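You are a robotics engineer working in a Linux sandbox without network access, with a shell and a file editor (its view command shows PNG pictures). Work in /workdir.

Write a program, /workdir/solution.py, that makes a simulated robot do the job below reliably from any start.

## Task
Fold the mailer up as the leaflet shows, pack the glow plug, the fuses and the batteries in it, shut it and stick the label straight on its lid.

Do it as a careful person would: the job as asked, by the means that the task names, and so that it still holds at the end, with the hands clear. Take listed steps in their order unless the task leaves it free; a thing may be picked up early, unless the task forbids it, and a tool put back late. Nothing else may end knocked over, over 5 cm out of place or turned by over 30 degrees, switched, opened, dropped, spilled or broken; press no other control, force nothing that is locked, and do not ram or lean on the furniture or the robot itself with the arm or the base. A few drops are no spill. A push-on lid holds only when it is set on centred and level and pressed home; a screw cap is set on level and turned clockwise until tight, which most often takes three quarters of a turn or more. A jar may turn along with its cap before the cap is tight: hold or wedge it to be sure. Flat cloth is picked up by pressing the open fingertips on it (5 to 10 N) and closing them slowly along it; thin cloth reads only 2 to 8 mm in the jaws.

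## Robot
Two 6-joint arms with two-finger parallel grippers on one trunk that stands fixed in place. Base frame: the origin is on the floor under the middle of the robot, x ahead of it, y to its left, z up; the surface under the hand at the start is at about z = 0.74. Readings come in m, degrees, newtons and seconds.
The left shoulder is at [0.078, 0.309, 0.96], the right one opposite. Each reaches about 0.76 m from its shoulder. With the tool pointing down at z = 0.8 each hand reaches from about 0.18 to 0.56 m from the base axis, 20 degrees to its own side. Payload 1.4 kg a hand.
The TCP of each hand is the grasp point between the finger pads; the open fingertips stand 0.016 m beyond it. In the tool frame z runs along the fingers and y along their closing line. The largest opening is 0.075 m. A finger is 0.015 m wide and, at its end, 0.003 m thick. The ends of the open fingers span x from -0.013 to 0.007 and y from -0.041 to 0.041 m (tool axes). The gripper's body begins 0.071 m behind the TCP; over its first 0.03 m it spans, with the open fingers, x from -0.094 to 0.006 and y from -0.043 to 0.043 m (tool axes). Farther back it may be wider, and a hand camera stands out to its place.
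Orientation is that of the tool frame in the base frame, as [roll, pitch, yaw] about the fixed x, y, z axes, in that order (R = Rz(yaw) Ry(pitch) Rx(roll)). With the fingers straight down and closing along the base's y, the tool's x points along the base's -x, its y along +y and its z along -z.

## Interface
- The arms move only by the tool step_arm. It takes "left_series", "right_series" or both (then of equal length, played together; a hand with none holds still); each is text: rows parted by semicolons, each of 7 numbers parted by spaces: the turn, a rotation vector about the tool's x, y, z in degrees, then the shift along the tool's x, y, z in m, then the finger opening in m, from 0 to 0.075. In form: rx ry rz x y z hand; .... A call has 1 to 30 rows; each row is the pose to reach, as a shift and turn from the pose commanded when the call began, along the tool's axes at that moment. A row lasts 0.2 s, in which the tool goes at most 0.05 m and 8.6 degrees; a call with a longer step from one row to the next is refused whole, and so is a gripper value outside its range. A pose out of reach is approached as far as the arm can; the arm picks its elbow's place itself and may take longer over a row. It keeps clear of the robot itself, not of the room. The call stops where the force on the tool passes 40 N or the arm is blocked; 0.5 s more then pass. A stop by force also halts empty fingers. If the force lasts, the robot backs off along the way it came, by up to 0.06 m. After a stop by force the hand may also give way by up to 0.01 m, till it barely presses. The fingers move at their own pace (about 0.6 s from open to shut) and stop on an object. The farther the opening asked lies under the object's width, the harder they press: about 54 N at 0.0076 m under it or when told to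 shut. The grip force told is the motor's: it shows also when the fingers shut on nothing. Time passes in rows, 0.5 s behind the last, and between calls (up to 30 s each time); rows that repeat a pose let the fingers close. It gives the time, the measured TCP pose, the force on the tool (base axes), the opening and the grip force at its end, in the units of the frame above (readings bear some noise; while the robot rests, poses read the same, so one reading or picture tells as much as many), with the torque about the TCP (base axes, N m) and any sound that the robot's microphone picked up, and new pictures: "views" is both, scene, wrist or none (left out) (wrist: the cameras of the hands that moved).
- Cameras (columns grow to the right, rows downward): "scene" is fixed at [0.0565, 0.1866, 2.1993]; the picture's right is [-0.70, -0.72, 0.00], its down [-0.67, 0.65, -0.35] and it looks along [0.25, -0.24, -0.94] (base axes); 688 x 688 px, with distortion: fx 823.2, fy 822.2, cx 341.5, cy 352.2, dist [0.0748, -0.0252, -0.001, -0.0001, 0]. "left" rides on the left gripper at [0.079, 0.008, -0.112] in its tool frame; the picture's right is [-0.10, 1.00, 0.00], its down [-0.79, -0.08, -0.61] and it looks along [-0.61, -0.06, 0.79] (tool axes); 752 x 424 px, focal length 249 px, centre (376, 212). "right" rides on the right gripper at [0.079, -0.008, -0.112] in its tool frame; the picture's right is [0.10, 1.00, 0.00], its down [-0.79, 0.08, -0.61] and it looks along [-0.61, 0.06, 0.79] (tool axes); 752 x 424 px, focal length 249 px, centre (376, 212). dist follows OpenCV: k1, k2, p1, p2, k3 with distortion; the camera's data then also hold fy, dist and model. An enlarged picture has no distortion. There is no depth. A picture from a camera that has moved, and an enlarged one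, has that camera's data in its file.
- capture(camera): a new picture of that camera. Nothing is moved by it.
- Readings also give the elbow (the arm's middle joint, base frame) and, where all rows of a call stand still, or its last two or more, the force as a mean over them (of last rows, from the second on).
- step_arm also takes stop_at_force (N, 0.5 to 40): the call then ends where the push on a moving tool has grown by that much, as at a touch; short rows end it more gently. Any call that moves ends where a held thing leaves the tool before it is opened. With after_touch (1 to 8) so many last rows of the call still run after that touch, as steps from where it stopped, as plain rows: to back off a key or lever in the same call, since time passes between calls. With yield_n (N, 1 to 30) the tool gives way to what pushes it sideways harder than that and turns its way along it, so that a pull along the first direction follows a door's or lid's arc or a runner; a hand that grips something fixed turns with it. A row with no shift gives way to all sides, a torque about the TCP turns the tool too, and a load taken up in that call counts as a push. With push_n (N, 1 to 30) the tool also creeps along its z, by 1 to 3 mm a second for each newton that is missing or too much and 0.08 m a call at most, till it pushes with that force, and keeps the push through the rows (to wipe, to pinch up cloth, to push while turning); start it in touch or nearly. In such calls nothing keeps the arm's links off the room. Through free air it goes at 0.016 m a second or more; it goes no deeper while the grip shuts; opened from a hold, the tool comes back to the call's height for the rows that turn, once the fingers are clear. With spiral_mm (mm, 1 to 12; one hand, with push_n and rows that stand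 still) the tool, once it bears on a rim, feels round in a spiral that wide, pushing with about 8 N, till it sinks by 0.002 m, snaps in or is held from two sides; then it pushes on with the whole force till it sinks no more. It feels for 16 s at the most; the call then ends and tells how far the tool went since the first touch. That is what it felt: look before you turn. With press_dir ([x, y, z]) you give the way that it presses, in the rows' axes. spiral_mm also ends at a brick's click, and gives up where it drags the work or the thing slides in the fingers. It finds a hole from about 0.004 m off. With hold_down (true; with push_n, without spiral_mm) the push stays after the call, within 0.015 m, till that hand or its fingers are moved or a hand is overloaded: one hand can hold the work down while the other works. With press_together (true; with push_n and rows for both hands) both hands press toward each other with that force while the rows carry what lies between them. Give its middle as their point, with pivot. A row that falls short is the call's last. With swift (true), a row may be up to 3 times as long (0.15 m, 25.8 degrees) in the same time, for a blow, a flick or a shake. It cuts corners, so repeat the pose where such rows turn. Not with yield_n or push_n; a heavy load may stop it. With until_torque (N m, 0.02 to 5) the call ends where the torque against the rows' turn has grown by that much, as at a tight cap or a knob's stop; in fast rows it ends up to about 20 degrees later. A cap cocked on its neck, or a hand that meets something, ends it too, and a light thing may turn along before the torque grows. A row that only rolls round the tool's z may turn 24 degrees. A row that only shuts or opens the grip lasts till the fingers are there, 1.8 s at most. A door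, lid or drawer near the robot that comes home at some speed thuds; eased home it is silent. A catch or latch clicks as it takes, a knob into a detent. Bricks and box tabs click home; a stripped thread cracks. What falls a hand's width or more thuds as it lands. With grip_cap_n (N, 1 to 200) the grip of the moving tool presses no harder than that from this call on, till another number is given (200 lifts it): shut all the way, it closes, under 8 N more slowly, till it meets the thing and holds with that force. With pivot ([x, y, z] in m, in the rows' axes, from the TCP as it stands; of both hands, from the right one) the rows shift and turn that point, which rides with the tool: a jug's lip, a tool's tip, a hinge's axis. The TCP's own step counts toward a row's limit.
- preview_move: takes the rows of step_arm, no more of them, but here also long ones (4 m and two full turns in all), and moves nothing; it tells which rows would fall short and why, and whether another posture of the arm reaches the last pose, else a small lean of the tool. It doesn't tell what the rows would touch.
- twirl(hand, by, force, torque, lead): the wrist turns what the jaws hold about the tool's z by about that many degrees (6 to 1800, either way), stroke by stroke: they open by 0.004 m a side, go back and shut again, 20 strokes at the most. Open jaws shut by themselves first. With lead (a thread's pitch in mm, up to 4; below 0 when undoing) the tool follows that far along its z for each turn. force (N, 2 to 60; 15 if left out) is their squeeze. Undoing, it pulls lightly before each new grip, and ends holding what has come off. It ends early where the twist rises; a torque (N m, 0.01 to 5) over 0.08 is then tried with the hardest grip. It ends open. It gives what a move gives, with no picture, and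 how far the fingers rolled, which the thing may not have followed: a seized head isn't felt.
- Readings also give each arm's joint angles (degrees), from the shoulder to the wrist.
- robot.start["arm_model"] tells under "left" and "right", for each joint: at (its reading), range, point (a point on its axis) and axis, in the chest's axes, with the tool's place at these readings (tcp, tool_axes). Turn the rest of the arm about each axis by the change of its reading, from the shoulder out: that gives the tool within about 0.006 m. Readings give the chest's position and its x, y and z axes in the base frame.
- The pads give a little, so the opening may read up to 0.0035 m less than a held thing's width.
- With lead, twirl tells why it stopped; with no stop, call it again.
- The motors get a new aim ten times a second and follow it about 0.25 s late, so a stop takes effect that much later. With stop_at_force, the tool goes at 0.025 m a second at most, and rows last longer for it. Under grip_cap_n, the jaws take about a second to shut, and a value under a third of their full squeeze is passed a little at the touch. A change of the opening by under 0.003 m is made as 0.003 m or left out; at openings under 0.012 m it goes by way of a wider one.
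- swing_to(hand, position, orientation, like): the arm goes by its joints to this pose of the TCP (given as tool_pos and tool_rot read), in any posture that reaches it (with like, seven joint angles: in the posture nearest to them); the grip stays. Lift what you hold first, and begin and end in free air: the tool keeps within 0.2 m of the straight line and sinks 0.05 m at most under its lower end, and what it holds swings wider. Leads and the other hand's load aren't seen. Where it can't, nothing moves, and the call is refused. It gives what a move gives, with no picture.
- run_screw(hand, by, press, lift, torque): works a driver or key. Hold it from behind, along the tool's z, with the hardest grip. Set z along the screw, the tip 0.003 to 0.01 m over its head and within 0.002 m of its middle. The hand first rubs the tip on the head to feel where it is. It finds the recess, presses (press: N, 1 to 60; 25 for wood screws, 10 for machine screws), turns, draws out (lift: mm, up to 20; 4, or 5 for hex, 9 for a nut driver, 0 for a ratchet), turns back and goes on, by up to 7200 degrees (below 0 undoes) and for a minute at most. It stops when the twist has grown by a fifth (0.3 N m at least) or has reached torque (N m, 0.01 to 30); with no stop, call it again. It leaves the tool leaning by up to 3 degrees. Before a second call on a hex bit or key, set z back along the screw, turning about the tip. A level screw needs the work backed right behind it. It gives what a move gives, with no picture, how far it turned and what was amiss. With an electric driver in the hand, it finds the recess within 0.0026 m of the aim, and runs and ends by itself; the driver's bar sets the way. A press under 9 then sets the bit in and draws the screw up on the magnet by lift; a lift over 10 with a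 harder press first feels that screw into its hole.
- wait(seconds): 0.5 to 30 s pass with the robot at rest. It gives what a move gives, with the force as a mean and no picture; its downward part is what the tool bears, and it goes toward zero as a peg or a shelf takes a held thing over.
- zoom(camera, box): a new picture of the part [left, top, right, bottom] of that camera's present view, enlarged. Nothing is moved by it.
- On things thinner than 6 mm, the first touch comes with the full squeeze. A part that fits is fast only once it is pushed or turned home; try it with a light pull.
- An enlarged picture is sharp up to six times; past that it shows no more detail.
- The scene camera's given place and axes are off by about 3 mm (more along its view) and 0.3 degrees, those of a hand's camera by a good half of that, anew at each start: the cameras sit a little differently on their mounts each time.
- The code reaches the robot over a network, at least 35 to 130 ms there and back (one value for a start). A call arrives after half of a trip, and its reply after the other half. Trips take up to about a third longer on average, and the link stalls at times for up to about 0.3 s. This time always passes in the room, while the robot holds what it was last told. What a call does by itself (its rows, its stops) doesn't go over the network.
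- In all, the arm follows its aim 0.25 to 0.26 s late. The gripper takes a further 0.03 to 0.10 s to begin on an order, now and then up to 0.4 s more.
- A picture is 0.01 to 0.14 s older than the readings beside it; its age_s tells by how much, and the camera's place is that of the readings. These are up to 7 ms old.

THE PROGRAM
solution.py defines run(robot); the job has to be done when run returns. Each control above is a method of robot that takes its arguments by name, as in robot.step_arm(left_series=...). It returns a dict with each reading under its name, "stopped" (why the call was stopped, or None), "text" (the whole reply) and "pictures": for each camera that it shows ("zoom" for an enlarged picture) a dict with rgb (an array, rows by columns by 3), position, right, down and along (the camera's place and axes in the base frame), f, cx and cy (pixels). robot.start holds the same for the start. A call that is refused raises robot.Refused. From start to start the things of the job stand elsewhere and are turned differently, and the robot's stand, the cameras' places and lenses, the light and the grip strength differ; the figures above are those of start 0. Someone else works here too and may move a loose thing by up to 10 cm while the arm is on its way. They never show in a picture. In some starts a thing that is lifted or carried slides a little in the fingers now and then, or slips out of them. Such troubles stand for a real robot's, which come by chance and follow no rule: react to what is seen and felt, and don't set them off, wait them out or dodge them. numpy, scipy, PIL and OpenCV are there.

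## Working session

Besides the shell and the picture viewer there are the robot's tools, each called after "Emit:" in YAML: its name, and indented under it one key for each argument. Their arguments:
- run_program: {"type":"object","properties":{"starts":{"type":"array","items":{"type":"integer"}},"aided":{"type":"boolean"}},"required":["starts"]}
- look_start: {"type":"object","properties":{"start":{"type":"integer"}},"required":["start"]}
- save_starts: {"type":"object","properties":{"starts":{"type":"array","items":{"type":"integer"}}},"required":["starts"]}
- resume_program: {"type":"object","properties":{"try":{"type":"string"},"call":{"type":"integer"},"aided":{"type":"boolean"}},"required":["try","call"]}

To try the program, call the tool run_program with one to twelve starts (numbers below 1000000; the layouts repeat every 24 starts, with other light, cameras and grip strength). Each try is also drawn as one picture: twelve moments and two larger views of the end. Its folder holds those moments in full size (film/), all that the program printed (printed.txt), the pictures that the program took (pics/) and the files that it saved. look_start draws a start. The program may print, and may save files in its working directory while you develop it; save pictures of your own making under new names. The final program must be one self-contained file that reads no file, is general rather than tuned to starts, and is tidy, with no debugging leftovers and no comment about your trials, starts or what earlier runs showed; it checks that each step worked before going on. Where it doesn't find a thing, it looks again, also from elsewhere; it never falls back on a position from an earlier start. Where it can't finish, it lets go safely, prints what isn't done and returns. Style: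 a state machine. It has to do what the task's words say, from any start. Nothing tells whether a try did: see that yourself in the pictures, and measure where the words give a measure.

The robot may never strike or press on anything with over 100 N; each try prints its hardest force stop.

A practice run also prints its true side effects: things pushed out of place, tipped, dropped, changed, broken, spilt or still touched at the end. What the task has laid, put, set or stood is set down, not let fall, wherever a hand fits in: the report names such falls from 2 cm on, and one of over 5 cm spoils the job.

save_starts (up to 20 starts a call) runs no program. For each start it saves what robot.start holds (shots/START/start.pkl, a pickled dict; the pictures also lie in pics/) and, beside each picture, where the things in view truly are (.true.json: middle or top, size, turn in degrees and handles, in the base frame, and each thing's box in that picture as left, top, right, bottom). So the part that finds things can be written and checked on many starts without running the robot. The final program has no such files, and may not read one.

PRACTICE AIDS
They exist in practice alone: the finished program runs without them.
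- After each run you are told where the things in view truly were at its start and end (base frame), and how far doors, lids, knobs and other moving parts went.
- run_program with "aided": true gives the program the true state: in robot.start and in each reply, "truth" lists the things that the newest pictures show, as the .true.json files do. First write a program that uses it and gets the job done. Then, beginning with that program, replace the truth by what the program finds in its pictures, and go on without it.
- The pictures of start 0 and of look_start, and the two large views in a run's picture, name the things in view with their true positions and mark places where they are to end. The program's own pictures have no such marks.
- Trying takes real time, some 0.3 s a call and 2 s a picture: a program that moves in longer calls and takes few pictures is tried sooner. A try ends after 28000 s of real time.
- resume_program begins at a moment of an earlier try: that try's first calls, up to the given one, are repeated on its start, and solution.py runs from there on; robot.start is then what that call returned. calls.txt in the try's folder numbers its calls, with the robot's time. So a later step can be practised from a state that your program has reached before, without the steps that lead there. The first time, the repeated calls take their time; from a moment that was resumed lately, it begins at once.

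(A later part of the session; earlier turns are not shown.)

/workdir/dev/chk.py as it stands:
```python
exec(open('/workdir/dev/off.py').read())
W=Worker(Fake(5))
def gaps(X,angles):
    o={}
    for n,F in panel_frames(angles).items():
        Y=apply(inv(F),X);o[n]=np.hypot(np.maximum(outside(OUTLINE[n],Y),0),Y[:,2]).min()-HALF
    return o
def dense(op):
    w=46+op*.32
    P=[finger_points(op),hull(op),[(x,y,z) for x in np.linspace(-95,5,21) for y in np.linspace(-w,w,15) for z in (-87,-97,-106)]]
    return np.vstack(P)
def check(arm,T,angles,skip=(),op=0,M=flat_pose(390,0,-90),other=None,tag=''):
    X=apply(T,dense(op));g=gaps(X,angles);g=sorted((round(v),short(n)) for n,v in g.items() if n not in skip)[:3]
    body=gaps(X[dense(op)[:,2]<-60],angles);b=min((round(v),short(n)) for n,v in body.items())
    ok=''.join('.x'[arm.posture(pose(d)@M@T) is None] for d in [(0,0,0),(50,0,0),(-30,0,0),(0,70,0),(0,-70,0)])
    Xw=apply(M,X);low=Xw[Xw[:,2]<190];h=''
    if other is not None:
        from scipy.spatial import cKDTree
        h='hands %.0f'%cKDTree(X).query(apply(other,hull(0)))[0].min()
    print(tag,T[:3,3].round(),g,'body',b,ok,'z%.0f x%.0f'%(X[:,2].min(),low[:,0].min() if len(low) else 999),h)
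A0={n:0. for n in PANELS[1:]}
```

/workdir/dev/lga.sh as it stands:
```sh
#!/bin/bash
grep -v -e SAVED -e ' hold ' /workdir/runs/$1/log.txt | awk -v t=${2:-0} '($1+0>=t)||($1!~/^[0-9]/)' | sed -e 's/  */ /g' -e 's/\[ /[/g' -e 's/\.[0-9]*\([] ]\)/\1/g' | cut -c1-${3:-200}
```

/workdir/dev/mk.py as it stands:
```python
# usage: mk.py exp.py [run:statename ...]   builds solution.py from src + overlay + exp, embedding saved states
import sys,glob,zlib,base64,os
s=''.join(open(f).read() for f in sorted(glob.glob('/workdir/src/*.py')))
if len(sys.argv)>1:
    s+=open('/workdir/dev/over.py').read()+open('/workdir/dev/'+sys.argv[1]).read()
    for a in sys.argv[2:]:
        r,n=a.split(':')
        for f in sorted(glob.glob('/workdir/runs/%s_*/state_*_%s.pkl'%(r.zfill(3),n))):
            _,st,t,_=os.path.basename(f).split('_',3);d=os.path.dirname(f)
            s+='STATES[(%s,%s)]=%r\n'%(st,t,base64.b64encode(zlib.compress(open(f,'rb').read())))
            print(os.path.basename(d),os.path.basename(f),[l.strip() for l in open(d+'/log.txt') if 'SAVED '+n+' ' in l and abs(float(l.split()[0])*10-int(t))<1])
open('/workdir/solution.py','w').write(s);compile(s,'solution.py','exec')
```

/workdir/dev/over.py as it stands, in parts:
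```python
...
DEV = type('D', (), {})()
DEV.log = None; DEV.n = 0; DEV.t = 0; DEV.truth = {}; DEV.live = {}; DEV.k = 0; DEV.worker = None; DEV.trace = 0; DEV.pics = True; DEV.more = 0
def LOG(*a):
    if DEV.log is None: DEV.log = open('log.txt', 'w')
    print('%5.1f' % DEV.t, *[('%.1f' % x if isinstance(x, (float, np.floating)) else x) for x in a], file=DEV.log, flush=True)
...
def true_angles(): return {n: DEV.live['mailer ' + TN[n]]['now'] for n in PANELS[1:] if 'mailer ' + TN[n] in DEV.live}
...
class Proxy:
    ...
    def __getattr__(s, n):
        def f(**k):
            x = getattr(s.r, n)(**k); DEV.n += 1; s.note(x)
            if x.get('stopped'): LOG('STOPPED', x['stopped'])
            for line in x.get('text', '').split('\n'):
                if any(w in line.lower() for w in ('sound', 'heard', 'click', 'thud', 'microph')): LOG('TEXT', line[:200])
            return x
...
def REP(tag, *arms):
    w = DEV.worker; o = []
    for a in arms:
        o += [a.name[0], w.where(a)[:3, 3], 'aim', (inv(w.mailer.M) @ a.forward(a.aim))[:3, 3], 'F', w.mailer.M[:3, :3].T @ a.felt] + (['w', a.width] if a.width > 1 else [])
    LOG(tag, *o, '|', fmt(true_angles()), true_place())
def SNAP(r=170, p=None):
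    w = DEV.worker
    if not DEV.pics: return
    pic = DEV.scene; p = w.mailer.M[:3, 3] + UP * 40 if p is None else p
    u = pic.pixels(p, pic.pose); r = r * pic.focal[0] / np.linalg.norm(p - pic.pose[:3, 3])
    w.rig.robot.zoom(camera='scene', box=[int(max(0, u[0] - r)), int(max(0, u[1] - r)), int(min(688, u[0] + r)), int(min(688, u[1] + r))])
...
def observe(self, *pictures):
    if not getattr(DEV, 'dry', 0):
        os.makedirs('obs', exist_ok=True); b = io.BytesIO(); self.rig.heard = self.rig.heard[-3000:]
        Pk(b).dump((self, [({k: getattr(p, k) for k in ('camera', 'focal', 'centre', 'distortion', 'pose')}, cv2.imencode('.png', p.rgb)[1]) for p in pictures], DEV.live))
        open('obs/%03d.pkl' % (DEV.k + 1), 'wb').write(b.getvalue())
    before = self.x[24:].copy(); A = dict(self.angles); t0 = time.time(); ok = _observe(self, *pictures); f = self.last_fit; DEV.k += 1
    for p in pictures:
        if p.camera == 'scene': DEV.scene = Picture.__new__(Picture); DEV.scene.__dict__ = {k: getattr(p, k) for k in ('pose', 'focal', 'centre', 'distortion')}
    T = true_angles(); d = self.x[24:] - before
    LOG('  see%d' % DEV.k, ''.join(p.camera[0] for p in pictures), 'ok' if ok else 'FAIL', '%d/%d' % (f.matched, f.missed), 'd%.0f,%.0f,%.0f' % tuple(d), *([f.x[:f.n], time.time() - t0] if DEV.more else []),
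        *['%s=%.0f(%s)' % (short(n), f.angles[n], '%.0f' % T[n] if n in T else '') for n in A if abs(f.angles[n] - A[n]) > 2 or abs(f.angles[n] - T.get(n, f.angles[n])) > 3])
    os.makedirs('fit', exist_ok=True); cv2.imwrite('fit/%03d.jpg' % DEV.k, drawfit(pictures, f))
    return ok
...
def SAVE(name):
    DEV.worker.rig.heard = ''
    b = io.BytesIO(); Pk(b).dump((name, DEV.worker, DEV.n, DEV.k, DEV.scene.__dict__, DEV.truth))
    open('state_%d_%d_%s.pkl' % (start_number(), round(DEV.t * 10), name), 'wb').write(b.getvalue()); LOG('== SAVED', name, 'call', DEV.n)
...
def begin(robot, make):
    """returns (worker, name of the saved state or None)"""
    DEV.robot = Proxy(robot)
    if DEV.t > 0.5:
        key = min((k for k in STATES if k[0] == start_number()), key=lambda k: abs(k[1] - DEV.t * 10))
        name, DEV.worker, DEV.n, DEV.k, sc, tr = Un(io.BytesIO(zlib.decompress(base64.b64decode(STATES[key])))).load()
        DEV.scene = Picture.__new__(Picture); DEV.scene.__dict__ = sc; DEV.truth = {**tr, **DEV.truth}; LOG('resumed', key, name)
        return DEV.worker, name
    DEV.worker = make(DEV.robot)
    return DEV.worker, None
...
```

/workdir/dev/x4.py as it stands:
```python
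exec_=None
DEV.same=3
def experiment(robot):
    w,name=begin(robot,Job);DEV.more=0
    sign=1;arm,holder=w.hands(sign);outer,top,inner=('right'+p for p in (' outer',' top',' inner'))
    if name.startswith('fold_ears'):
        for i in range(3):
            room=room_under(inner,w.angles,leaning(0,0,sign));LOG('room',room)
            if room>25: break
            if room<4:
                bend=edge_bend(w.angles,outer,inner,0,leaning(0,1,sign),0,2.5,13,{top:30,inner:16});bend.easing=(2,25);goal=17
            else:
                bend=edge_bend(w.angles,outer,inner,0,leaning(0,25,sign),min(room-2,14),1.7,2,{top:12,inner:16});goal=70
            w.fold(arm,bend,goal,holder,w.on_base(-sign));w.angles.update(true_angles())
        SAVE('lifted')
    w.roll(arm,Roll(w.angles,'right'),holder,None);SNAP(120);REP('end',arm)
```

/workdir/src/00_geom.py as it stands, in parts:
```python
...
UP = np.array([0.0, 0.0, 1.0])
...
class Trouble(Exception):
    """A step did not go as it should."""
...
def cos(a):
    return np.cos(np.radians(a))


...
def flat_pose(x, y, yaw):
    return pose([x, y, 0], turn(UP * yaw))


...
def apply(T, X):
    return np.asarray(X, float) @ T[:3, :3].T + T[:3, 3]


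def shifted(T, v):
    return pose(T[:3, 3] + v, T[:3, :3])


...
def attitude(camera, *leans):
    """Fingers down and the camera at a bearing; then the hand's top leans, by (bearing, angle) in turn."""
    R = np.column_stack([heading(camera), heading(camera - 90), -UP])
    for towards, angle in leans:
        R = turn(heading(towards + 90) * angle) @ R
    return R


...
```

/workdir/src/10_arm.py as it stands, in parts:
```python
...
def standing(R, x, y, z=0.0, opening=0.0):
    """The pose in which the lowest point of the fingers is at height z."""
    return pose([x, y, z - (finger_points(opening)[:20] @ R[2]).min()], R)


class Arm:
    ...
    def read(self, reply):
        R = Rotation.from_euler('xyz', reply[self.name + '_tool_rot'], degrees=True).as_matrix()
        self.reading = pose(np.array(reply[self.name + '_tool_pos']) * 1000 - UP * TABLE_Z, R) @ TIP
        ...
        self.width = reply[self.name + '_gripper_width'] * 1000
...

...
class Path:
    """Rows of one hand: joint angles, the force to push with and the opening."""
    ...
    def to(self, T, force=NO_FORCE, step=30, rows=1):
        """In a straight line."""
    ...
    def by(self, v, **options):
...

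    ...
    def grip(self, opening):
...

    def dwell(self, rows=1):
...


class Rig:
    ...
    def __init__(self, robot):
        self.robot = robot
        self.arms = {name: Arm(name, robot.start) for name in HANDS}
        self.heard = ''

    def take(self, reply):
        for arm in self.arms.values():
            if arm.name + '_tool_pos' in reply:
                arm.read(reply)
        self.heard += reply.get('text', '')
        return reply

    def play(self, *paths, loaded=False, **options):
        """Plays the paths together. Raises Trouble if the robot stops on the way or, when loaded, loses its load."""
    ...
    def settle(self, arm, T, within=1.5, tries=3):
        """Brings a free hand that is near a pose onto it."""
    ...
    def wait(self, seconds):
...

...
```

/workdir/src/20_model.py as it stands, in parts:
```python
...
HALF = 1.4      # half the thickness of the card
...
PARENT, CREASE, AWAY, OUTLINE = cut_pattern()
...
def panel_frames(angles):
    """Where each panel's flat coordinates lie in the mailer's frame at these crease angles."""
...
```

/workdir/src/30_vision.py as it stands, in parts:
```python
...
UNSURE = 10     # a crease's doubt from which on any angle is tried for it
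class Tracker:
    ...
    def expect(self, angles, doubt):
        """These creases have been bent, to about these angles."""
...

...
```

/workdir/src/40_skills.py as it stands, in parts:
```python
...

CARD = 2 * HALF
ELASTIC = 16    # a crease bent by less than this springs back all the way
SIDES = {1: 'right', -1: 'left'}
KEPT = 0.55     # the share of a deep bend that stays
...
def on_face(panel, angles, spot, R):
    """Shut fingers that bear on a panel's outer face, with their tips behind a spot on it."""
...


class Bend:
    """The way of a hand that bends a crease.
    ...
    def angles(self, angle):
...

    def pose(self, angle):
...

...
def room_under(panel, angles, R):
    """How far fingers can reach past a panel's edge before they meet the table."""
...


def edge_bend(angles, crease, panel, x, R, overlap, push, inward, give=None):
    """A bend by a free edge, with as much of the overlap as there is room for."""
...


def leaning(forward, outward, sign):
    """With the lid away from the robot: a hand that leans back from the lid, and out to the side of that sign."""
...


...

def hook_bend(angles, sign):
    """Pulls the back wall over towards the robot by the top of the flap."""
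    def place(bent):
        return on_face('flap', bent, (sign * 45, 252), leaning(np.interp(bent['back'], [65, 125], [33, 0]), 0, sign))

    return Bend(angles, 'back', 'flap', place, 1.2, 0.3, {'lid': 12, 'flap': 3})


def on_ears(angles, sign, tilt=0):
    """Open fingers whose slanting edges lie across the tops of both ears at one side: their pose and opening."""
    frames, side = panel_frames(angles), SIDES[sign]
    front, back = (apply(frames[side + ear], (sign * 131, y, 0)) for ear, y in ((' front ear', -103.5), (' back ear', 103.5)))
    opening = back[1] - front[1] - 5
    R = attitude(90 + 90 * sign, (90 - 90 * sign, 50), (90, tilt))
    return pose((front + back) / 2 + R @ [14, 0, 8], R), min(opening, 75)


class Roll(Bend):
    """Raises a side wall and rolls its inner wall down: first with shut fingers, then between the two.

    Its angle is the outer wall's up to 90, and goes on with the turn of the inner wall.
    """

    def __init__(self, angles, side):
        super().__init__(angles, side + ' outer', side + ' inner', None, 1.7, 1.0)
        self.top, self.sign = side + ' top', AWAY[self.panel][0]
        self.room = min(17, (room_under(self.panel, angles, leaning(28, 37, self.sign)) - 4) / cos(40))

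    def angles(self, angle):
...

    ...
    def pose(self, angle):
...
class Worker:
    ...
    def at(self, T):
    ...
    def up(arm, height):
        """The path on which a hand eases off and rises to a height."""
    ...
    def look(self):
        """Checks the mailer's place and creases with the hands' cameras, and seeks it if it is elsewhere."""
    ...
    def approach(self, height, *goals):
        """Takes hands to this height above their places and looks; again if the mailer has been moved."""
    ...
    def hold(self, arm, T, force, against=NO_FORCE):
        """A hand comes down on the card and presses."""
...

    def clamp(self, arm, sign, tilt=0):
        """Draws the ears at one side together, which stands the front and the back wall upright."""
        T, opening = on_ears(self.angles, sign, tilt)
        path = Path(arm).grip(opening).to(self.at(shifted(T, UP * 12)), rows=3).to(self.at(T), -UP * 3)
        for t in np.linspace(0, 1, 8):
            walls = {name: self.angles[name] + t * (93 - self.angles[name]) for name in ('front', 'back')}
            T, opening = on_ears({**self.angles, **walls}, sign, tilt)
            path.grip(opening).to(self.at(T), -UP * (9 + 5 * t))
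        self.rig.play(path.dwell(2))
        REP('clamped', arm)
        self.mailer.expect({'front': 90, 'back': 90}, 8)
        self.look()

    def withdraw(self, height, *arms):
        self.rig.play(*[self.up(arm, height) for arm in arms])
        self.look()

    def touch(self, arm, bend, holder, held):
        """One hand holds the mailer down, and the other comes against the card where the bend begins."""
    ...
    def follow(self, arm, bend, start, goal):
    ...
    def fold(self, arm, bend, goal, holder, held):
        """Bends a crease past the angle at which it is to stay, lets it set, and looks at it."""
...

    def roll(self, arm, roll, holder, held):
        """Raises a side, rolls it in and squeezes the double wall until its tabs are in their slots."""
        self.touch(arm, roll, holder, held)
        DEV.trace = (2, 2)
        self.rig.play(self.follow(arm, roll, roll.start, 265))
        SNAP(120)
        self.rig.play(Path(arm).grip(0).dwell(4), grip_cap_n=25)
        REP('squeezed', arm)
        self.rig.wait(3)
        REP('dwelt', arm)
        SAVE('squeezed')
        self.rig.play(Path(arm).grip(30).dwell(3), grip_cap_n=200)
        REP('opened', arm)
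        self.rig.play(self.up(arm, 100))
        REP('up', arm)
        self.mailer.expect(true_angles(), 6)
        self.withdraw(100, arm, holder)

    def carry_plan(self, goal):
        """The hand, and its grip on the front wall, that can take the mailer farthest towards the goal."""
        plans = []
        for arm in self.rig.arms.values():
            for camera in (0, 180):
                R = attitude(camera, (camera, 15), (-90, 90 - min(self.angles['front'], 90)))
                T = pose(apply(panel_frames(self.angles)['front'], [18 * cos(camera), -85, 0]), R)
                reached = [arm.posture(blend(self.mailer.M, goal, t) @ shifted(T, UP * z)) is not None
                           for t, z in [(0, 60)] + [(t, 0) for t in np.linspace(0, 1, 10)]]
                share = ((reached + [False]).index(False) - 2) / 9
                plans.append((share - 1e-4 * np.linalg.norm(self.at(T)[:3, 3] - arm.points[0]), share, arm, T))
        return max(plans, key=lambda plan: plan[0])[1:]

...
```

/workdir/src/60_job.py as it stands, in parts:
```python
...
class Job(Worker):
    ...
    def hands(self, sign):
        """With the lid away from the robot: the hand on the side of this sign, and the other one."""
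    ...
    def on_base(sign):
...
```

View /workdir/dev/a.png

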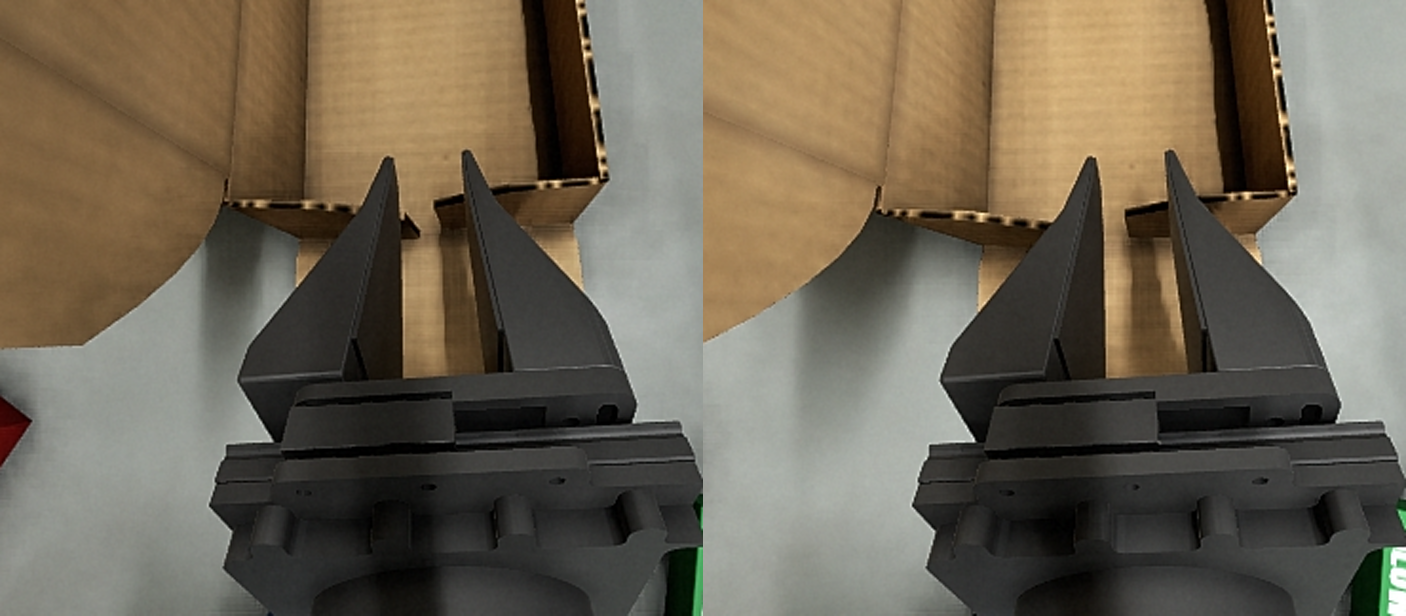

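```bash
cd /workdir; python3 - <<'E'
p='src/40_skills.py';s=open(p).read()
a=s.index("def on_ears");b=s.index("class Roll")
s=s[:a]+'''def on_ears(angles, sign, reach=35):
    """Open fingers whose slanting edges lie across the ears at one side, this far out: their pose and opening."""
    frames, side = panel_frames(angles), SIDES[sign]
    x, y = sign * (90 + reach), np.interp(reach, [28, 52.5], [111, 97])
    front, back = apply(frames[side + ' front ear'], (x, -y, 0)), apply(frames[side + ' back ear'], (x, y, 0))
    R = attitude(90 + 90 * sign, (90 - 90 * sign, 50))
    return pose((front + back) / 2 + R @ [14, 0, 8], R), back[1] - front[1] - 9


'''+s[b:]
a=s.index("    def clamp(self");b=s.index("    def withdraw(self")
s=s[:a]+'''    def clamp(self, arm, sign):
        """Draws the ears at one side together, which stands the front and the back wall upright."""
        bias = 0
        for _ in range(5):
            walls = np.array([self.angles[name] for name in WALLS])
            reach = next((r for r in range(35, 45) if on_ears(self.angles, sign, r)[1] < 75), 45)
            path = Path(arm)
            for t in np.r_[0, 0, np.linspace(0, 1, 9)]:
                T, opening = on_ears({**self.angles, **dict(zip(WALLS, walls + t * (94 - walls)))}, sign, reach)
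                above = not path.rows
                path.grip(min(opening, 75)).to(self.at(shifted(T, [0, bias, 10 * above])), -UP * min(14, 1.5 * len(path.rows)), rows=1 + 2 * above)
            self.rig.play(path.dwell())
            REP('clamped', arm)
            self.mailer.expect({name: 88 for name in WALLS}, UNSURE)
            self.look()
            front, back = (self.angles[name] for name in WALLS)
            if min(front, back) > 85:
                return
            bias += np.clip(0.25 * (front - back), -2.5, 2.5)
            self.rig.play(self.up(arm, 80))
            self.mailer.expect({name: min(self.angles[name], 76) for name in WALLS}, 6)
            self.look()
        raise Trouble('the front and the back wall do not come upright')

'''+s[b:]
s=s.replace("SIDES = {1","WALLS = ('front', 'back')\nSIDES = {1")
open(p,'w').write(s)
E
python3 dev/mk.py x4.py 28:lifted
```

```text
028_start44 state_44_2721_lifted.pkl ['272.1 == SAVED lifted call 179']
```

Emit:
resume_program:
  try: "028_start44"
  call: 179
  aided: true

```text
start 44: the program ran to its end; ended at 319 s after 34 calls; force stops 0; side effects: none; picture: runs/032_start44/film.png
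truly, at the start (base frame, m): mailer middle [0.43, 0.029, 0.741], turned 169.0 degrees; glow plug middle [0.342, 0.237, 0.749], turned 74.0 degrees; mailer inside top [0.43, 0.025, 0.743], turned 169.0 degrees; fuses middle [0.62, 0.158, 0.748], turned -116.0 degrees; batteries middle [0.474, 0.239, 0.748], turned -46.0 degrees; label middle [0.425, -0.518, 0.815], turned -54.0 degrees; mailer right lid wing middle [0.297, -0.119, 0.741], turned to 0.0 degrees (shut 90.0, open 0.0); mailer right back ear middle [0.302, -0.032, 0.741], turned to 0.0 degrees (shut 90.0, open 0.0); mailer lid middle [0.398, -0.138, 0.741], turned to -0.0 degrees (shut 90.0, open 0.0); mailer back wall middle [0.414, -0.056, 0.741], turned to -0.0 degrees (shut 90.0, open 0.0); mailer tuck flap middle [0.383, -0.217, 0.741], turned to -0.0 degrees (shut 90.0, open 0.0); mailer right front ear middle [0.333, 0.133, 0.741], turned to -0.0 degrees (shut 90.0, open 0.0); mailer right outer wall middle [0.31, 0.052, 0.741], turned to -0.0 degrees (shut 90.0, open 0.0); mailer right wall top middle [0.278, 0.058, 0.741], turned to -0.0 degrees (shut 90.0, open 0.0); mailer right inner wall middle [0.247, 0.064, 0.741], turned to -0.0 degrees (shut 90.0, open 0.0); mailer left lid wing middle [0.5, -0.158, 0.741], turned to 0.0 degrees (shut 90.0, open 0.0)
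truly, at the end (base frame, m): mailer middle [0.422, 0.003, 0.741], turned -91.0 degrees; glow plug middle [0.342, 0.237, 0.749], turned 74.0 degrees; mailer inside top [0.426, 0.003, 0.743], turned -91.0 degrees; fuses middle [0.621, 0.165, 0.748], turned -124.0 degrees; batteries middle [0.475, 0.244, 0.748], turned -43.0 degrees; label middle [0.425, -0.518, 0.815], turned -54.0 degrees; mailer right wall top middle [0.42, -0.087, 0.8], turned to 76.3 degrees (shut 90.0, open 0.0); mailer right inner wall middle [0.42, -0.083, 0.773], turned to 102.8 degrees (shut 90.0, open 0.0); mailer right outer wall middle [0.419, -0.09, 0.771], turned to 89.6 degrees (shut 90.0, open 0.0); mailer right front ear middle [0.387, -0.086, 0.77], turned to 89.5 degrees (shut 90.0, open 0.0); mailer left lid wing middle [0.492, 0.105, 0.855], turned to 0.0 degrees (shut 90.0, open 0.0); mailer right lid wing middle [0.488, -0.102, 0.855], turned to 0.1 degrees (shut 90.0, open 0.0); mailer right back ear middle [0.455, -0.088, 0.772], turned to 89.5 degrees (shut 90.0, open 0.0); mailer tuck flap middle [0.49, 0.002, 0.933], turned to 14.5 degrees (shut 90.0, open 0.0); mailer lid middle [0.49, 0.002, 0.854], turned to 2.1 degrees (shut 90.0, open 0.0); mailer front wall middle [0.364, 0.004, 0.77], turned to 87.9 degrees (shut 90.0, open 0.0)
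truly, parts that move: mailer right lid wing turns from 90 (shut) to 0 (open) degrees: 0 at the start, 0 to 0.1 on the way, 0.1 at the end; mailer right back ear turns from 90 (shut) to 0 (open) degrees: 0 at the start, 0 to 90.1 on the way, 89.5 at the end; mailer lid turns from 90 (shut) to 0 (open) degrees: -0 at the start, -0 to 2.6 on the way, 2.1 at the end; mailer back wall turns from 90 (shut) to 0 (open) degrees: -0 at the start, -0 to 86.1 on the way, 86 at the end; mailer tuck flap turns from 90 (shut) to 0 (open) degrees: -0 at the start, -0 to 14.5 on the way, 14.5 at the end; mailer right front ear turns from 90 (shut) to 0 (open) degrees: -0 at the start, -0 to 90.1 on the way, 89.5 at the end; mailer right outer wall turns from 90 (shut) to 0 (open) degrees: -0 at the start, -0 to 90.4 on the way, 89.6 at the end; mailer right wall top turns from 90 (shut) to 0 (open) degrees: -0 at the start, -0 to 99.2 on the way, 76.3 at the end
```

```bash
cd /workdir; dev/lga.sh '032*' 0 230 | sed 's/L[a-zA-Z]*=[0-9]* //g'
```

```text
272 resumed (44, 2721) lifted
276 see29 lr ok 630/67 d0,0,0 fl=11() Rou=33()
280 clamped l [-78 2 50] aim [-77 0 50] F [-3 0 16] w 13 | fr=92 ba=86 li=2 Rin=6 @420,-5,-91 t0
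280 see30 lr ok 451/127 d0,0,-0 fr=92(92) ba=85(86) LB=83(86)
285 see31 lr ok 603/92 d0,0,-0 fr=78(79) fl=14()
289 clamped l [-77 3 53] aim [-77 2 54] F [-2 -0 16] w 26 | fr=90 ba=86 Rto=22 Rin=6 @420,-5,-91 t0
289 see32 lr ok 451/127 d0,0,0
294 touch right outer [-2 -4 -1] F [1 -0 2]
294 !card 3 row 19 r:right front ear 21
295 r2 r [149 -3 76] aim [152 -0 76] F [1 -0 -2] w 72 | RF=88 RB=86 Rou=67 Rto=28 Rin=8 @420,-5,-91 t0
296 r4 r [114 -4 77] aim [115 -0 79] F [1 -2 1] w 72 | RF=89 RB=89 Rou=89 Rto=31 Rin=9 @420,-5,-91 t0
297 r6 r [97 -2 76] aim [97 -0 76] F [2 -0 -0] w 72 | RF=90 RB=90 Rou=90 Rto=44 Rin=14 @420,-5,-91 t0
298 r8 r [98 -2 77] aim [98 -0 78] F [1 -0 -1] w 72 | RF=90 RB=90 Rou=90 Rto=46 Rin=14 @420,-5,-91 t0
300 r10 r [90 -2 74] aim [91 -0 76] F [4 -3 1] w 65 | RF=90 RB=90 Rou=90 Rto=55 Rin=16 @420,-5,-91 t0
301 r12 r [86 -2 60] aim [84 -0 63] F [2 -2 2] w 66 | RF=90 RB=90 Rou=90 Rto=79 Rin=16 @420,-5,-91 t0
302 r14 r [80 -3 46] aim [80 -0 50] F [1 -3 1] w 63 | fr=89 RF=90 RB=90 Rou=90 Rto=98 Rin=16 @420,-5,-91 t0
303 r16 r [79 -2 36] aim [78 -0 38] F [1 -1 1] w 52 | fr=89 RF=90 RB=90 Rou=90 Rto=99 Rin=32 @420,-5,-91 t0
304 r18 r [81 -1 29 ] aim [79 -0 28] F [1 -2 2] w 36 | fr=89 RF=90 RB=90 Rou=90 Rto=99 Rin=50 @420,-5,-91 t0
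306 STOPPED stopped in row 2 (right hand): the held thing left the tool; the commanded pose is now the measured one
307 r20 r [88 0 24] aim [84 0 21] F [1 -1 4] w 20 | fr=89 RF=90 RB=89 Rou=89 Rto=79 Rin=90 @421,-3,-91 t0
308 r21 r [87 1 24] aim [88 0 20 ] F [-0 1 1] w 12 | fr=89 RF=90 RB=90 Rou=90 Rto=69 Rin=107 @421,1,-91 t0
308 !card 2 row 0 r:right front ear 4
310 squeezed r [87 1 24] aim [88 0 20 ] F [-0 1 2] w 8 | RF=90 RB=90 Rou=90 Rto=73 Rin=107 @422,3,-91 t0
314 dwelt r [87 1 24] aim [88 0 20 ] F [-0 1 1 ] w 8 | RF=90 RB=90 Rou=90 Rto=73 Rin=107 @422,3,-91 t0
315 opened r [81 3 25] aim [88 0 20 ] F [-2 2 -0] w 29 | fr=88 RF=90 RB=90 Rou=90 Rto=76 Rin=103 @422,3,-91 t0
317 up r [81 6 104] aim [88 -0 100 ] F [0 -1 -0] w 29 | RF=90 RB=90 Rou=90 Rto=76 Rin=103 @422,3,-91 t0
318 see33 lr ok 484/163 d0,0,0 ba=82() LB=79()
318 end r [88 -7 94] aim [89 -6 93] F [1 0 -1] w 29 | fr=88 li=2 fl=14 RF=90 RB=90 Rou=90 Rto=76 Rin=103 @422,3,-91 t0
```

```bash
cd /workdir
python3 - <<'E'
p='src/40_skills.py';s=open(p).read()
a=s.index("    def roll(self");b=s.index("    def carry_plan")
s=s[:a]+'''    def roll(self, arm, roll, holder, held):
        """Raises a side, rolls it in and squeezes the double wall until its tabs are over their slots."""
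        self.touch(arm, roll, holder, held)
        self.rig.play(self.follow(arm, roll, roll.start, 265))
        REP('rolled', arm)
        self.rig.play(Path(arm).grip(0).dwell(4), grip_cap_n=25)
        REP('squeezed', arm)
        shut = arm.width < 13
        self.rig.play(Path(arm).grip(arm.width + 22).dwell(2), grip_cap_n=200)
        self.rig.play(self.up(arm, 80 if shut else 110))
        REP('up', arm)
        self.mailer.expect(dict(zip(roll.creases, (90, 80, 100) if shut else (50, 35, 55))), 4 if shut else UNSURE)
        self.withdraw(80, holder)

    def seat(self, arm, sign):
        """Presses a double wall down by its top, which drives its tabs home."""
        T = standing(leaning(28, 0, sign), sign * 89, 5, 61)
        self.rig.play(Path(arm).grip(0).to(self.at(shifted(T, UP * 15)), rows=3))
        self.rig.settle(arm, self.at(shifted(T, UP * 15)))
        for f in (3, 8, 14, 20, 26):
            self.rig.play(Path(arm).to(self.at(T), -UP * f, rows=2).dwell())
            REP('seat %d' % f, arm)
        self.withdraw(85, arm)

'''+s[b:]
s=s.replace("self.top, self.sign = side + ' top', AWAY[self.panel][0]","self.top, self.sign = side + ' top', AWAY[self.panel][0]\n        self.creases = self.crease, self.top, self.panel")
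open(p,'w').write(s)
p='dev/over.py';s=open(p).read()
s=s.replace("            for line in x.get('text', '').split('\\n'):","            new = set(x) - DEV.keys; DEV.keys |= new\n            if new and DEV.keyed: LOG('KEYS', {k: str(x[k])[:80] for k in new if k not in ('truth', 'pictures')})\n            DEV.keyed = 1\n            for line in x.get('text', '').split('\\n'):")
s=s.replace("DEV.more = 0","DEV.more = 0; DEV.keys = set(); DEV.keyed = 0",1)
open(p,'w').write(s)
E
cat > dev/x4.py <<'E'
DEV.same=3
def lift(w,sign):
    arm,holder=w.hands(sign);outer,top,inner=(SIDES[sign]+p for p in (' outer',' top',' inner'))
    for i in range(4):
        room=room_under(inner,w.angles,leaning(0,0,sign));LOG('room',room)
        if room>55: break
        if room<4:
            bend=edge_bend(w.angles,outer,inner,0,leaning(0,1,sign),0,2.5,13,{top:30,inner:16});bend.easing=(2,25);goal=17
        else:
            bend=edge_bend(w.angles,outer,inner,0,leaning(0,25,sign),min(room-2,14),1.7,2,{top:12,inner:16});goal=70
        w.fold(arm,bend,goal,holder,w.on_base(-sign));w.angles.update(true_angles())
def experiment(robot):
    w,name=begin(robot,Job);DEV.more=0
    arm,holder=w.hands(1)
    if name=='lifted':
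        w.roll(arm,Roll(w.angles,'right'),holder,None);SAVE('rolledR')
    if name in('lifted','rolledR'):
        w.seat(arm,1);SNAP(120);SAVE('seatedR')
    arm,holder=w.hands(-1)
    lift(w,-1);SAVE('liftedL')
    w.roll(arm,Roll(w.angles,'left'),holder,w.on_base(1));SAVE('rolledL')
    w.seat(arm,-1);SNAP(120);SAVE('seatedL')
E
python3 dev/mk.py x4.py 28:lifted
```

```text
028_start44 state_44_2721_lifted.pkl ['272.1 == SAVED lifted call 179']
```

Emit:
resume_program:
  try: "028_start44"
  call: 179
  aided: true

```text
start 44: the program ran to its end; ended at 359 s after 56 calls; force stops 1, the hardest at 40 N; side effects: order mailer is still touched; order mailer front is still touched; picture: runs/033_start44/film.png
truly, at the start (base frame, m): mailer middle [0.43, 0.029, 0.741], turned 169.0 degrees; glow plug middle [0.342, 0.237, 0.749], turned 74.0 degrees; mailer inside top [0.43, 0.025, 0.743], turned 169.0 degrees; fuses middle [0.62, 0.158, 0.748], turned -116.0 degrees; batteries middle [0.474, 0.239, 0.748], turned -46.0 degrees; label middle [0.425, -0.518, 0.815], turned -54.0 degrees; mailer right lid wing middle [0.297, -0.119, 0.741], turned to 0.0 degrees (shut 90.0, open 0.0); mailer right back ear middle [0.302, -0.032, 0.741], turned to 0.0 degrees (shut 90.0, open 0.0); mailer lid middle [0.398, -0.138, 0.741], turned to -0.0 degrees (shut 90.0, open 0.0); mailer back wall middle [0.414, -0.056, 0.741], turned to -0.0 degrees (shut 90.0, open 0.0); mailer tuck flap middle [0.383, -0.217, 0.741], turned to -0.0 degrees (shut 90.0, open 0.0); mailer right front ear middle [0.333, 0.133, 0.741], turned to -0.0 degrees (shut 90.0, open 0.0); mailer right outer wall middle [0.31, 0.052, 0.741], turned to -0.0 degrees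 (shut 90.0, open 0.0); mailer right wall top middle [0.278, 0.058, 0.741], turned to -0.0 degrees (shut 90.0, open 0.0); mailer right inner wall middle [0.247, 0.064, 0.741], turned to -0.0 degrees (shut 90.0, open 0.0); mailer left lid wing middle [0.5, -0.158, 0.741], turned to 0.0 degrees (shut 90.0, open 0.0)
truly, at the end (base frame, m): mailer middle [0.429, -0.001, 0.741], turned -90.0 degrees; glow plug middle [0.342, 0.237, 0.749], turned 74.0 degrees; mailer inside top [0.433, -0.001, 0.743], turned -90.0 degrees; fuses middle [0.621, 0.165, 0.748], turned -124.0 degrees; batteries middle [0.473, 0.24, 0.748], turned -48.0 degrees; label middle [0.425, -0.518, 0.815], turned -54.0 degrees; mailer right front ear middle [0.396, -0.091, 0.77], turned to 89.5 degrees (shut 90.0, open 0.0); mailer right inner wall middle [0.429, -0.087, 0.771], turned to 86.4 degrees (shut 90.0, open 0.0); mailer front wall middle [0.371, 0.0, 0.77], turned to 87.4 degrees (shut 90.0, open 0.0); mailer right outer wall middle [0.429, -0.094, 0.771], turned to 89.5 degrees (shut 90.0, open 0.0); mailer right wall top middle [0.429, -0.091, 0.799], turned to 92.9 degrees (shut 90.0, open 0.0); mailer right back ear middle [0.461, -0.091, 0.77], turned to 89.5 degrees (shut 90.0, open 0.0); mailer back wall middle [0.487, -0.001, 0.771], turned to 87.9 degrees (shut 90.0, open 0.0); mailer left inner wall middle [0.43, 0.159, 0.803], turned to 10.2 degrees (shut 90.0, open 0.0); mailer left wall top middle [0.43, 0.144, 0.775], turned to 22.3 degrees (shut 90.0, open 0.0); mailer lid middle [0.488, -0.001, 0.854], turned to 1.8 degrees (shut 90.0, open 0.0)
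truly, parts that move: mailer right lid wing turns from 90 (shut) to 0 (open) degrees: 0 at the start, 0 to 0.1 on the way, 0.1 at the end; mailer right back ear turns from 90 (shut) to 0 (open) degrees: 0 at the start, 0 to 90 on the way, 89.5 at the end; mailer lid turns from 90 (shut) to 0 (open) degrees: -0 at the start, -0 to 2.6 on the way, 1.8 at the end; mailer back wall turns from 90 (shut) to 0 (open) degrees: -0 at the start, -0 to 87.9 on the way, 87.9 at the end; mailer tuck flap turns from 90 (shut) to 0 (open) degrees: -0 at the start, -0 to -0 on the way, -0 at the end; mailer right front ear turns from 90 (shut) to 0 (open) degrees: -0 at the start, -0 to 90 on the way, 89.5 at the end; mailer right outer wall turns from 90 (shut) to 0 (open) degrees: -0 at the start, -0 to 90.4 on the way, 89.5 at the end; mailer right wall top turns from 90 (shut) to 0 (open) degrees: -0 at the start, -0 to 94.1 on the way, 92.9 at the end
on the tool passed its limit at 40 N (the readings are from after the stop); the commanded pose is now the measured one
```

```bash
cd /workdir; dev/lga.sh '033*' 0 230 | sed 's/[LR][FB]=[0-9]* //g'
```

```text
272 resumed (44, 2721) lifted
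276 KEYS {'taken': ''}
276 see29 lr ok 645/75 d0,0,0 fl=11() Rou=33()
281 clamped l [-78 3 50] aim [-77 0 50] F [-3 0 16] w 12 | fr=92 ba=86 li=2 Rin=6 @420,-5,-92 t0
281 see30 lr ok 455/145 d0,0,0 fr=92(92) ba=84(86)
285 see31 lr ok 604/92 d0,0,-0 fr=78(79) li=2(2) fl=14()
289 clamped l [-77 2 53] aim [-76 2 54] F [-1 -0 16] w 26 | fr=88 ba=87 li=2 Rto=22 Rin=6 @419,-5,-91 t0
289 see32 lr ok 464/112 d0,-0,-0
294 touch right outer [-3 -3 -0] F [2 0 2]
294 !card 2 row 19 r:right front ear 21
299 rolled r [90 -0 28] aim [88 0 20 ] F [1 -1 5] w 15 | fr=89 Rou=90 Rto=72 Rin=99 @419,-4,-91 t0
299 !card 2 row 0 r:right front ear 4
301 KEYS {'right_mean force': '[-0.06, -1.43, 4]', 'left_mean force': '[0.17, 1.18, 15]'}
301 squeezed r [93 -0 28] aim [88 0 20 ] F [1 0 4] w 8 | fr=89 Rou=90 Rto=75 Rin=105 @419,-4,-91 t0
303 up r [86 5 82] aim [88 -0 80 ] F [0 0 -2 ] w 30 | Rou=90 Rto=76 Rin=103 @419,-4,-91 t0
305 see33 lr ok 432/72 d1,1,0 RB=86(90)
309 KEYS {'heard': 'click, click'}
309 TEXT heard: click, click
309 seat 3 r [92 0 66] aim [89 5 63] F [-0 -0 11] | Rou=90 Rto=80 Rin=99 @419,-4,-91 t0
310 seat 8 r [90 1 66] aim [89 5 63] F [-0 -2 15] | Rou=90 Rto=89 Rin=91 @419,-4,-91 t0
311 seat 14 r [90 1 66] aim [89 5 63] F [0 -2 21] | Rou=90 Rto=94 Rin=86 @419,-4,-91 t0
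312 seat 20 r [92 -1 63] aim [89 5 63] F [0 -2 24] | Rou=90 Rto=94 Rin=86 @419,-4,-91 t0
314 seat 26 r [92 -1 62] aim [89 5 63] F [-0 -3 31] | Rou=90 Rto=94 Rin=86 @419,-4,-91 t0
315 see34 lr ok 392/78 d0,0,0 RB=86(90) Rto=77(93) Rin=99(86)
315 KEYS {'6 times; it has an f, cx and cy of its own': ''}
315 room 0.6
320 see35 lr ok 550/101 d0,0,0 Rto=79(93) Rin=101(86)
326 touch left outer [2 -5 -0] F [-11 -4 2]
328 stroke 16/17 off 7 push 2 out 0 l [-176 -4 66] aim [-180 -5 72] F [-2 0 -1] | fr=87 ba=88 Rou=90 Rto=93 Rin=86 Lou=8 Lto=37 Lin=26 @422,-3,-90 t0
333 see36 lr ok 545/102 d0,0,0 Rto=79(93) Rin=102(86) Lin=2(8)
333 room 28.6
336 see37 lr ok 710/75 d0,0,-0 Rin=89(86) Lou=-1()
341 touch left outer [-1 -1 2] F [-5 2 1]
341 !card -1 row 7 l:left wing 8
344 stroke 69/70 off 3 push 1 out 0 l [-95 0 96] aim [-93 -0 98] F [-2 -3 0] | fr=87 Rou=90 Rto=93 Rin=86 Lou=62 Lto=44 Lin=20 @425,-1,-90 t0
347 dwell l [-94 0 96] aim [-93 -0 98] F [-3 -5 1] | fr=87 Rou=90 Rto=93 Rin=86 Lou=62 Lto=43 Lin=20 @425,-1,-91 t0
352 see38 lr ok 647/89 d0,-1,-0 fl=17()
352 room 87.2
356 see39 lr ok 634/143 d0,0,-0 Lou=31() Lto=20() Lin=13(10)
358 STOPPED stopped in row 6 (right hand): the force on the tool passed its limit at 40 N (the readings are from after the stop); the commanded pose is now the measured one
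358 KEYS {'stopped in row 6 (right hand)': 'the force on the tool passed its limit at 40 N (the readings are from after the ', 'stops so far': '1, the hardest at 40 N'}
358 TRACE [('run', 1378), ('experiment', 1400), ('roll', 1083), ('touch', 1027), ('hold', 986), ('play', 1346), ('play', 325)] <run_path>.Trouble: stopped in row 6 (right hand): the force on the tool passed its limit at 40 N (the 
```

```bash
cd /workdir
python3 - <<'E'
p='src/10_arm.py';s=open(p).read()
s=s.replace("        self.heard = ''\n","        self.clicks = 0\n").replace("        self.heard += reply.get('text', '')\n","        self.clicks += str(reply.get('heard')).count('click')\n")
open(p,'w').write(s)
p='dev/over.py';s=open(p).read()
s=s.replace("; self.rig.heard = self.rig.heard[-3000:]","").replace("    DEV.worker.rig.heard = ''\n","")
s=s.replace("LOG('resumed', key, name)","LOG('resumed', key, name)\n        for k, v in make(DEV.robot).__dict__.items() if 'arm_model' in robot.start else (): DEV.worker.__dict__.setdefault(k, v)\n        DEV.worker.rig.__dict__.setdefault('clicks', 0)")
s=s.replace("            if new and DEV.keyed: LOG('KEYS', {k: str(x[k])[:80] for k in new if k not in ('truth', 'pictures')})\n","")
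open(p,'w').write(s)
p='src/40_skills.py';s=open(p).read()
a=s.index("def hook_bend");b=s.index("def on_ears")
s=s[:a]+'''def wing_bend(angles, wing):
    sign = AWAY[wing][0]

    def place(bent):
        angle = bent[wing]
        bent['lid'] += 9 * cos(angle) * min(1, (angle - angles[wing]) / ELASTIC)
        return on_face(wing, bent, (sign * 118, 170), leaning(np.interp(angle, [15, 85, 155], [0, 35, 48]), 50, sign))

    return Bend(angles, wing, wing, place, 2.5)


def on_wall(sign):
    return standing(leaning(28, 28, sign), sign * 87.3, -12, WALL)


def on_corner(angles, sign, lean, gape):
    """Fingers astride the flap's crease: the front one on the flap and, unless they gape, the other on the lid."""
    frames = panel_frames(angles)
    front, back = (apply(frames[name], (sign * 20, 224.3 + d, -HALF)) for name, d in (('flap', 30), ('lid', -30)))
    R = attitude(90 - 90 * sign, (90 - 90 * sign, 15), (-90, lean))
    opening = np.linalg.norm(back - front) + gape
    return pose(front + R[:, 1] * np.sign(R[1, 1]) * opening / 2 - R[:, 2] * 1.5, R), opening


'''+s[b:]
s=s.replace("CARD = 2 * HALF\n","CARD = 2 * HALF\nWALL = 61       # the height of a double wall\n")
a=s.index("    def seat(self");b=s.index("    def carry_plan")
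s=s[:a]+'''    def seat(self, arm, sign, y):
        """Presses a double wall down by its top, which drives its tabs home."""
        T = standing(leaning(28, 0, sign), sign * 88.5, y, WALL + 1)
        self.hold(arm, T, 18)
        self.rig.play(Path(arm).dwell(3))
        self.withdraw(85, arm)

    def crease_flap(self, arm, sign):
        """Takes the flap between the fingers and turns it over towards the robot."""
        def grasp(lid, flap):
            F = panel_frames({**self.angles, 'lid': lid, 'flap': flap})['flap']
            R = attitude(-90 + 0 * sign, (-90, self.angles['back'] + lid + flap - 90))
            return R, F

        def grasp(lid, flap):
            F = panel_frames({**self.angles, 'lid': lid, 'flap': flap})['flap']
            R = attitude(90 - 90 * sign, (90 - 90 * sign, 20), (-90, self.angles['back'] + lid + flap - 90))
            return pose(apply(F, (sign * 25, 233, 0)), R)

        lid, flap = self.angles['lid'], self.angles['flap']
        T = grasp(lid, flap)
        above = shifted(T, -T[:3, 2] * 60)
        self.approach(0, (arm, above))
        T = grasp(self.angles['lid'], self.angles['flap'])
        self.rig.play(Path(arm).grip(35).to(self.at(shifted(T, -T[:3, 2] * 55)), rows=2).to(self.at(T), step=15))
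        self.rig.settle(arm, self.at(T), 2.5)
        self.rig.play(Path(arm).grip(0).dwell(3))
        REP('gripped', arm)
        path = Path(arm)
        for t in np.linspace(0, 1, 11)[1:]:
            path.to(self.at(grasp(lid - 14 * t, flap + (100 - flap) * t)), -UP * 4)
        self.rig.play(path.dwell(2))
        REP('turned', arm)
        self.rig.wait(2)
        REP('dwelt', arm)
        path = Path(arm)
        for t in np.linspace(1, 0, 5)[1:]:
            path.to(self.at(grasp(lid - 14 * t, 57 + 43 * t)))
        path.grip(35).dwell(3)
        self.rig.play(path.by(-path.pose[:3, 2] * 60))
        self.mailer.expect({'flap': 57, 'lid': lid}, UNSURE)
        self.look()

    def tuck(self, arm, sign):
        """Brings the lid down by its front corner, so that the flap goes in behind the front wall."""
        lid, flap = self.angles['lid'], self.angles['flap']
        stages = [(lid, flap, 15, 0), (22, flap + 12, 15, 0), (35, max(90, flap + 12), 15, 0), (48, 108, 15, 0), (60, 113, 26, 0), (70, 112, 36, 0)]
        T, opening = on_corner(self.angles, sign, 15, 0)
        self.approach(0, (arm, shifted(T, UP * 45)))
        path = Path(arm).grip(opening).to(self.at(shifted(T, UP * 12)), rows=2).to(self.at(T))
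        for a, b in zip(stages, stages[1:]):
            for t in (0.33, 0.67, 1):
                lid, flap, lean, gape = np.array(a) + t * (np.array(b) - a)
                T, opening = on_corner({**self.angles, 'lid': lid, 'flap': flap}, sign, lean, gape)
                path.grip(opening).to(self.at(T), -UP * np.interp(lid, [0, 25, 45, 70], [1, 5, 4, 2]))
        DEV.trace = (3, 2)
        self.rig.play(path.dwell())
        self.mailer.expect({'lid': lid, 'flap': flap}, 8)
        self.look()

'''+s[b:]
s=s.replace('''        def grasp(lid, flap):
            F = panel_frames({**self.angles, 'lid': lid, 'flap': flap})['flap']
            R = attitude(-90 + 0 * sign, (-90, self.angles['back'] + lid + flap - 90))
            return R, F

''','')
open(p,'w').write(s)
E
cat > dev/t13.py <<'E'
exec(open('/workdir/dev/chk.py').read())
A=dict(A0,front=88,back=88,lid=2,flap=15);A.update({s+e:90 for s in('left ','right ') for e in('front ear','back ear','outer','top','inner')})
M=flat_pose(400,0,-90)
for sign,arm,ho in((1,W.right,W.left),):
  wing=SIDES[sign]+' wing';B=dict(A);B[SIDES[-sign]+' wing']=88
  check(ho,on_wall(-sign),B,(SIDES[-sign]+' top',SIDES[-sign]+' inner',SIDES[-sign]+' outer'),M=M,tag='hold')
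  b=wing_bend(B,wing)
  for a in (0,30,60,90,120,150,165):
    an=b.angles(a);an['lid']+=9*cos(a)*min(1,a/16)
    check(arm,b.pose(a),an,(wing,),M=M,other=on_wall(-sign),tag='wing %d'%a)
  B[wing]=88
  for t in (0,.5,1):
    an=dict(B,lid=2-14*t,flap=15+85*t);F=panel_frames(an)['flap'];R=attitude(90-90*sign,(90-90*sign,20),(-90,88+an['lid']+an['flap']-90))
    check(arm,pose(apply(F,(sign*25,233,0)),R),an,('flap',),M=M,tag='crease')
    if t==0: check(arm,shifted(pose(apply(F,(sign*25,233,0)),R),-R[:,2]*60),an,('flap',),M=M,tag='above')
  for l,f,lean in ((2,57,15),(22,68,15),(35,90,15),(48,108,15),(60,113,26),(70,112,36)):
    an=dict(B,lid=l,flap=f);T,o=on_corner(an,sign,lean,0)
    check(arm,T,an,(),o,M=M,tag='tuck %d o%d'%(l,o))
    if l==2: check(arm,shifted(T,UP*45),an,(),o,M=M,tag='above')
E
python3 dev/t13.py
```

```text
hold [-87. -12.  65.] [(9, 'LF'), (15, 'Lwi'), (24, 'LB')] body (22, 'Lwi') ..... z61 x231 
wing 0 [118.  66. 115.] [(33, 'li'), (44, 'fl'), (52, 'ba')] body (28, 'Rwi') ..... z112 x368 hands 218
wing 30 [117.  40. 113.] [(33, 'li'), (44, 'fl'), (52, 'ba')] body (33, 'Rwi') ..... z110 x323 hands 210
wing 60 [106.  27. 112.] [(31, 'li'), (44, 'fl'), (50, 'Rou')] body (33, 'Rwi') ..... z109 x279 hands 196
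wing 90 [ 88.  23. 115.] [(30, 'li'), (43, 'fl'), (49, 'Rin')] body (38, 'Rwi') ..... z110 x255 hands 177
wing 120 [ 67.  30. 117.] [(27, 'li'), (35, 'fl'), (55, 'Rin')] body (47, 'Rwi') ..... z112 x257 hands 159
wing 150 [ 53.  45. 117.] [(16, 'li'), (27, 'fl'), (52, 'RF')] body (40, 'fl') ..... z108 x269 hands 141
wing 165 [ 48.  54. 116.] [(8, 'li'), (20, 'fl'), (49, 'RF')] body (33, 'Rwi') ..... z106 x277 hands 133
crease [ 25.  56. 177.] [(5, 'li'), (51, 'Rwi'), (97, 'Lwi')] body (10, 'fl') ..... z175 x447 
above [ 46.  42. 232.] [(62, 'li'), (74, 'Rwi'), (140, 'Lwi')] body (69, 'fl') ..... z229 x999 
crease [ 25.  65. 174.] [(5, 'li'), (49, 'Rwi'), (86, 'Lwi')] body (10, 'fl') ..... z170 x374 
crease [ 25.  76. 166.] [(5, 'li'), (32, 'Rwi'), (66, 'Lwi')] body (10, 'fl') ....x z126 x235 
tuck 2 o54 [ 20.  60. 195.] [(-1, 'fl'), (29, 'li'), (60, 'Rwi')] body (42, 'fl') ..... z186 x429 
above [ 20.  60. 240.] [(36, 'fl'), (66, 'li'), (86, 'Rwi')] body (86, 'fl') .x.x. z231 x999 
tuck 22 o51 [ 20.  16. 173.] [(-1, 'fl'), (24, 'li'), (54, 'Rwi')] body (53, 'fl') ..... z164 x376 
tuck 35 o44 [ 20.  -6. 143.] [(0, 'fl'), (11, 'li'), (49, 'Rwi')] body (52, 'Rwi') ..... z135 x337 
tuck 48 o37 [ 20. -17. 116.] [(0, 'fl'), (2, 'li'), (50, 'Rwi')] body (40, 'fl') ..... z108 x303 
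tuck 60 o35 [ 20. -25.  97.] [(0, 'fl'), (0, 'li'), (30, 'fr')] body (38, 'fl') ..... z87 x268 
tuck 70 o35 [ 20. -31.  82.] [(0, 'fl'), (1, 'li'), (13, 'fr')] body (38, 'fl') ..... z69 x248 
```

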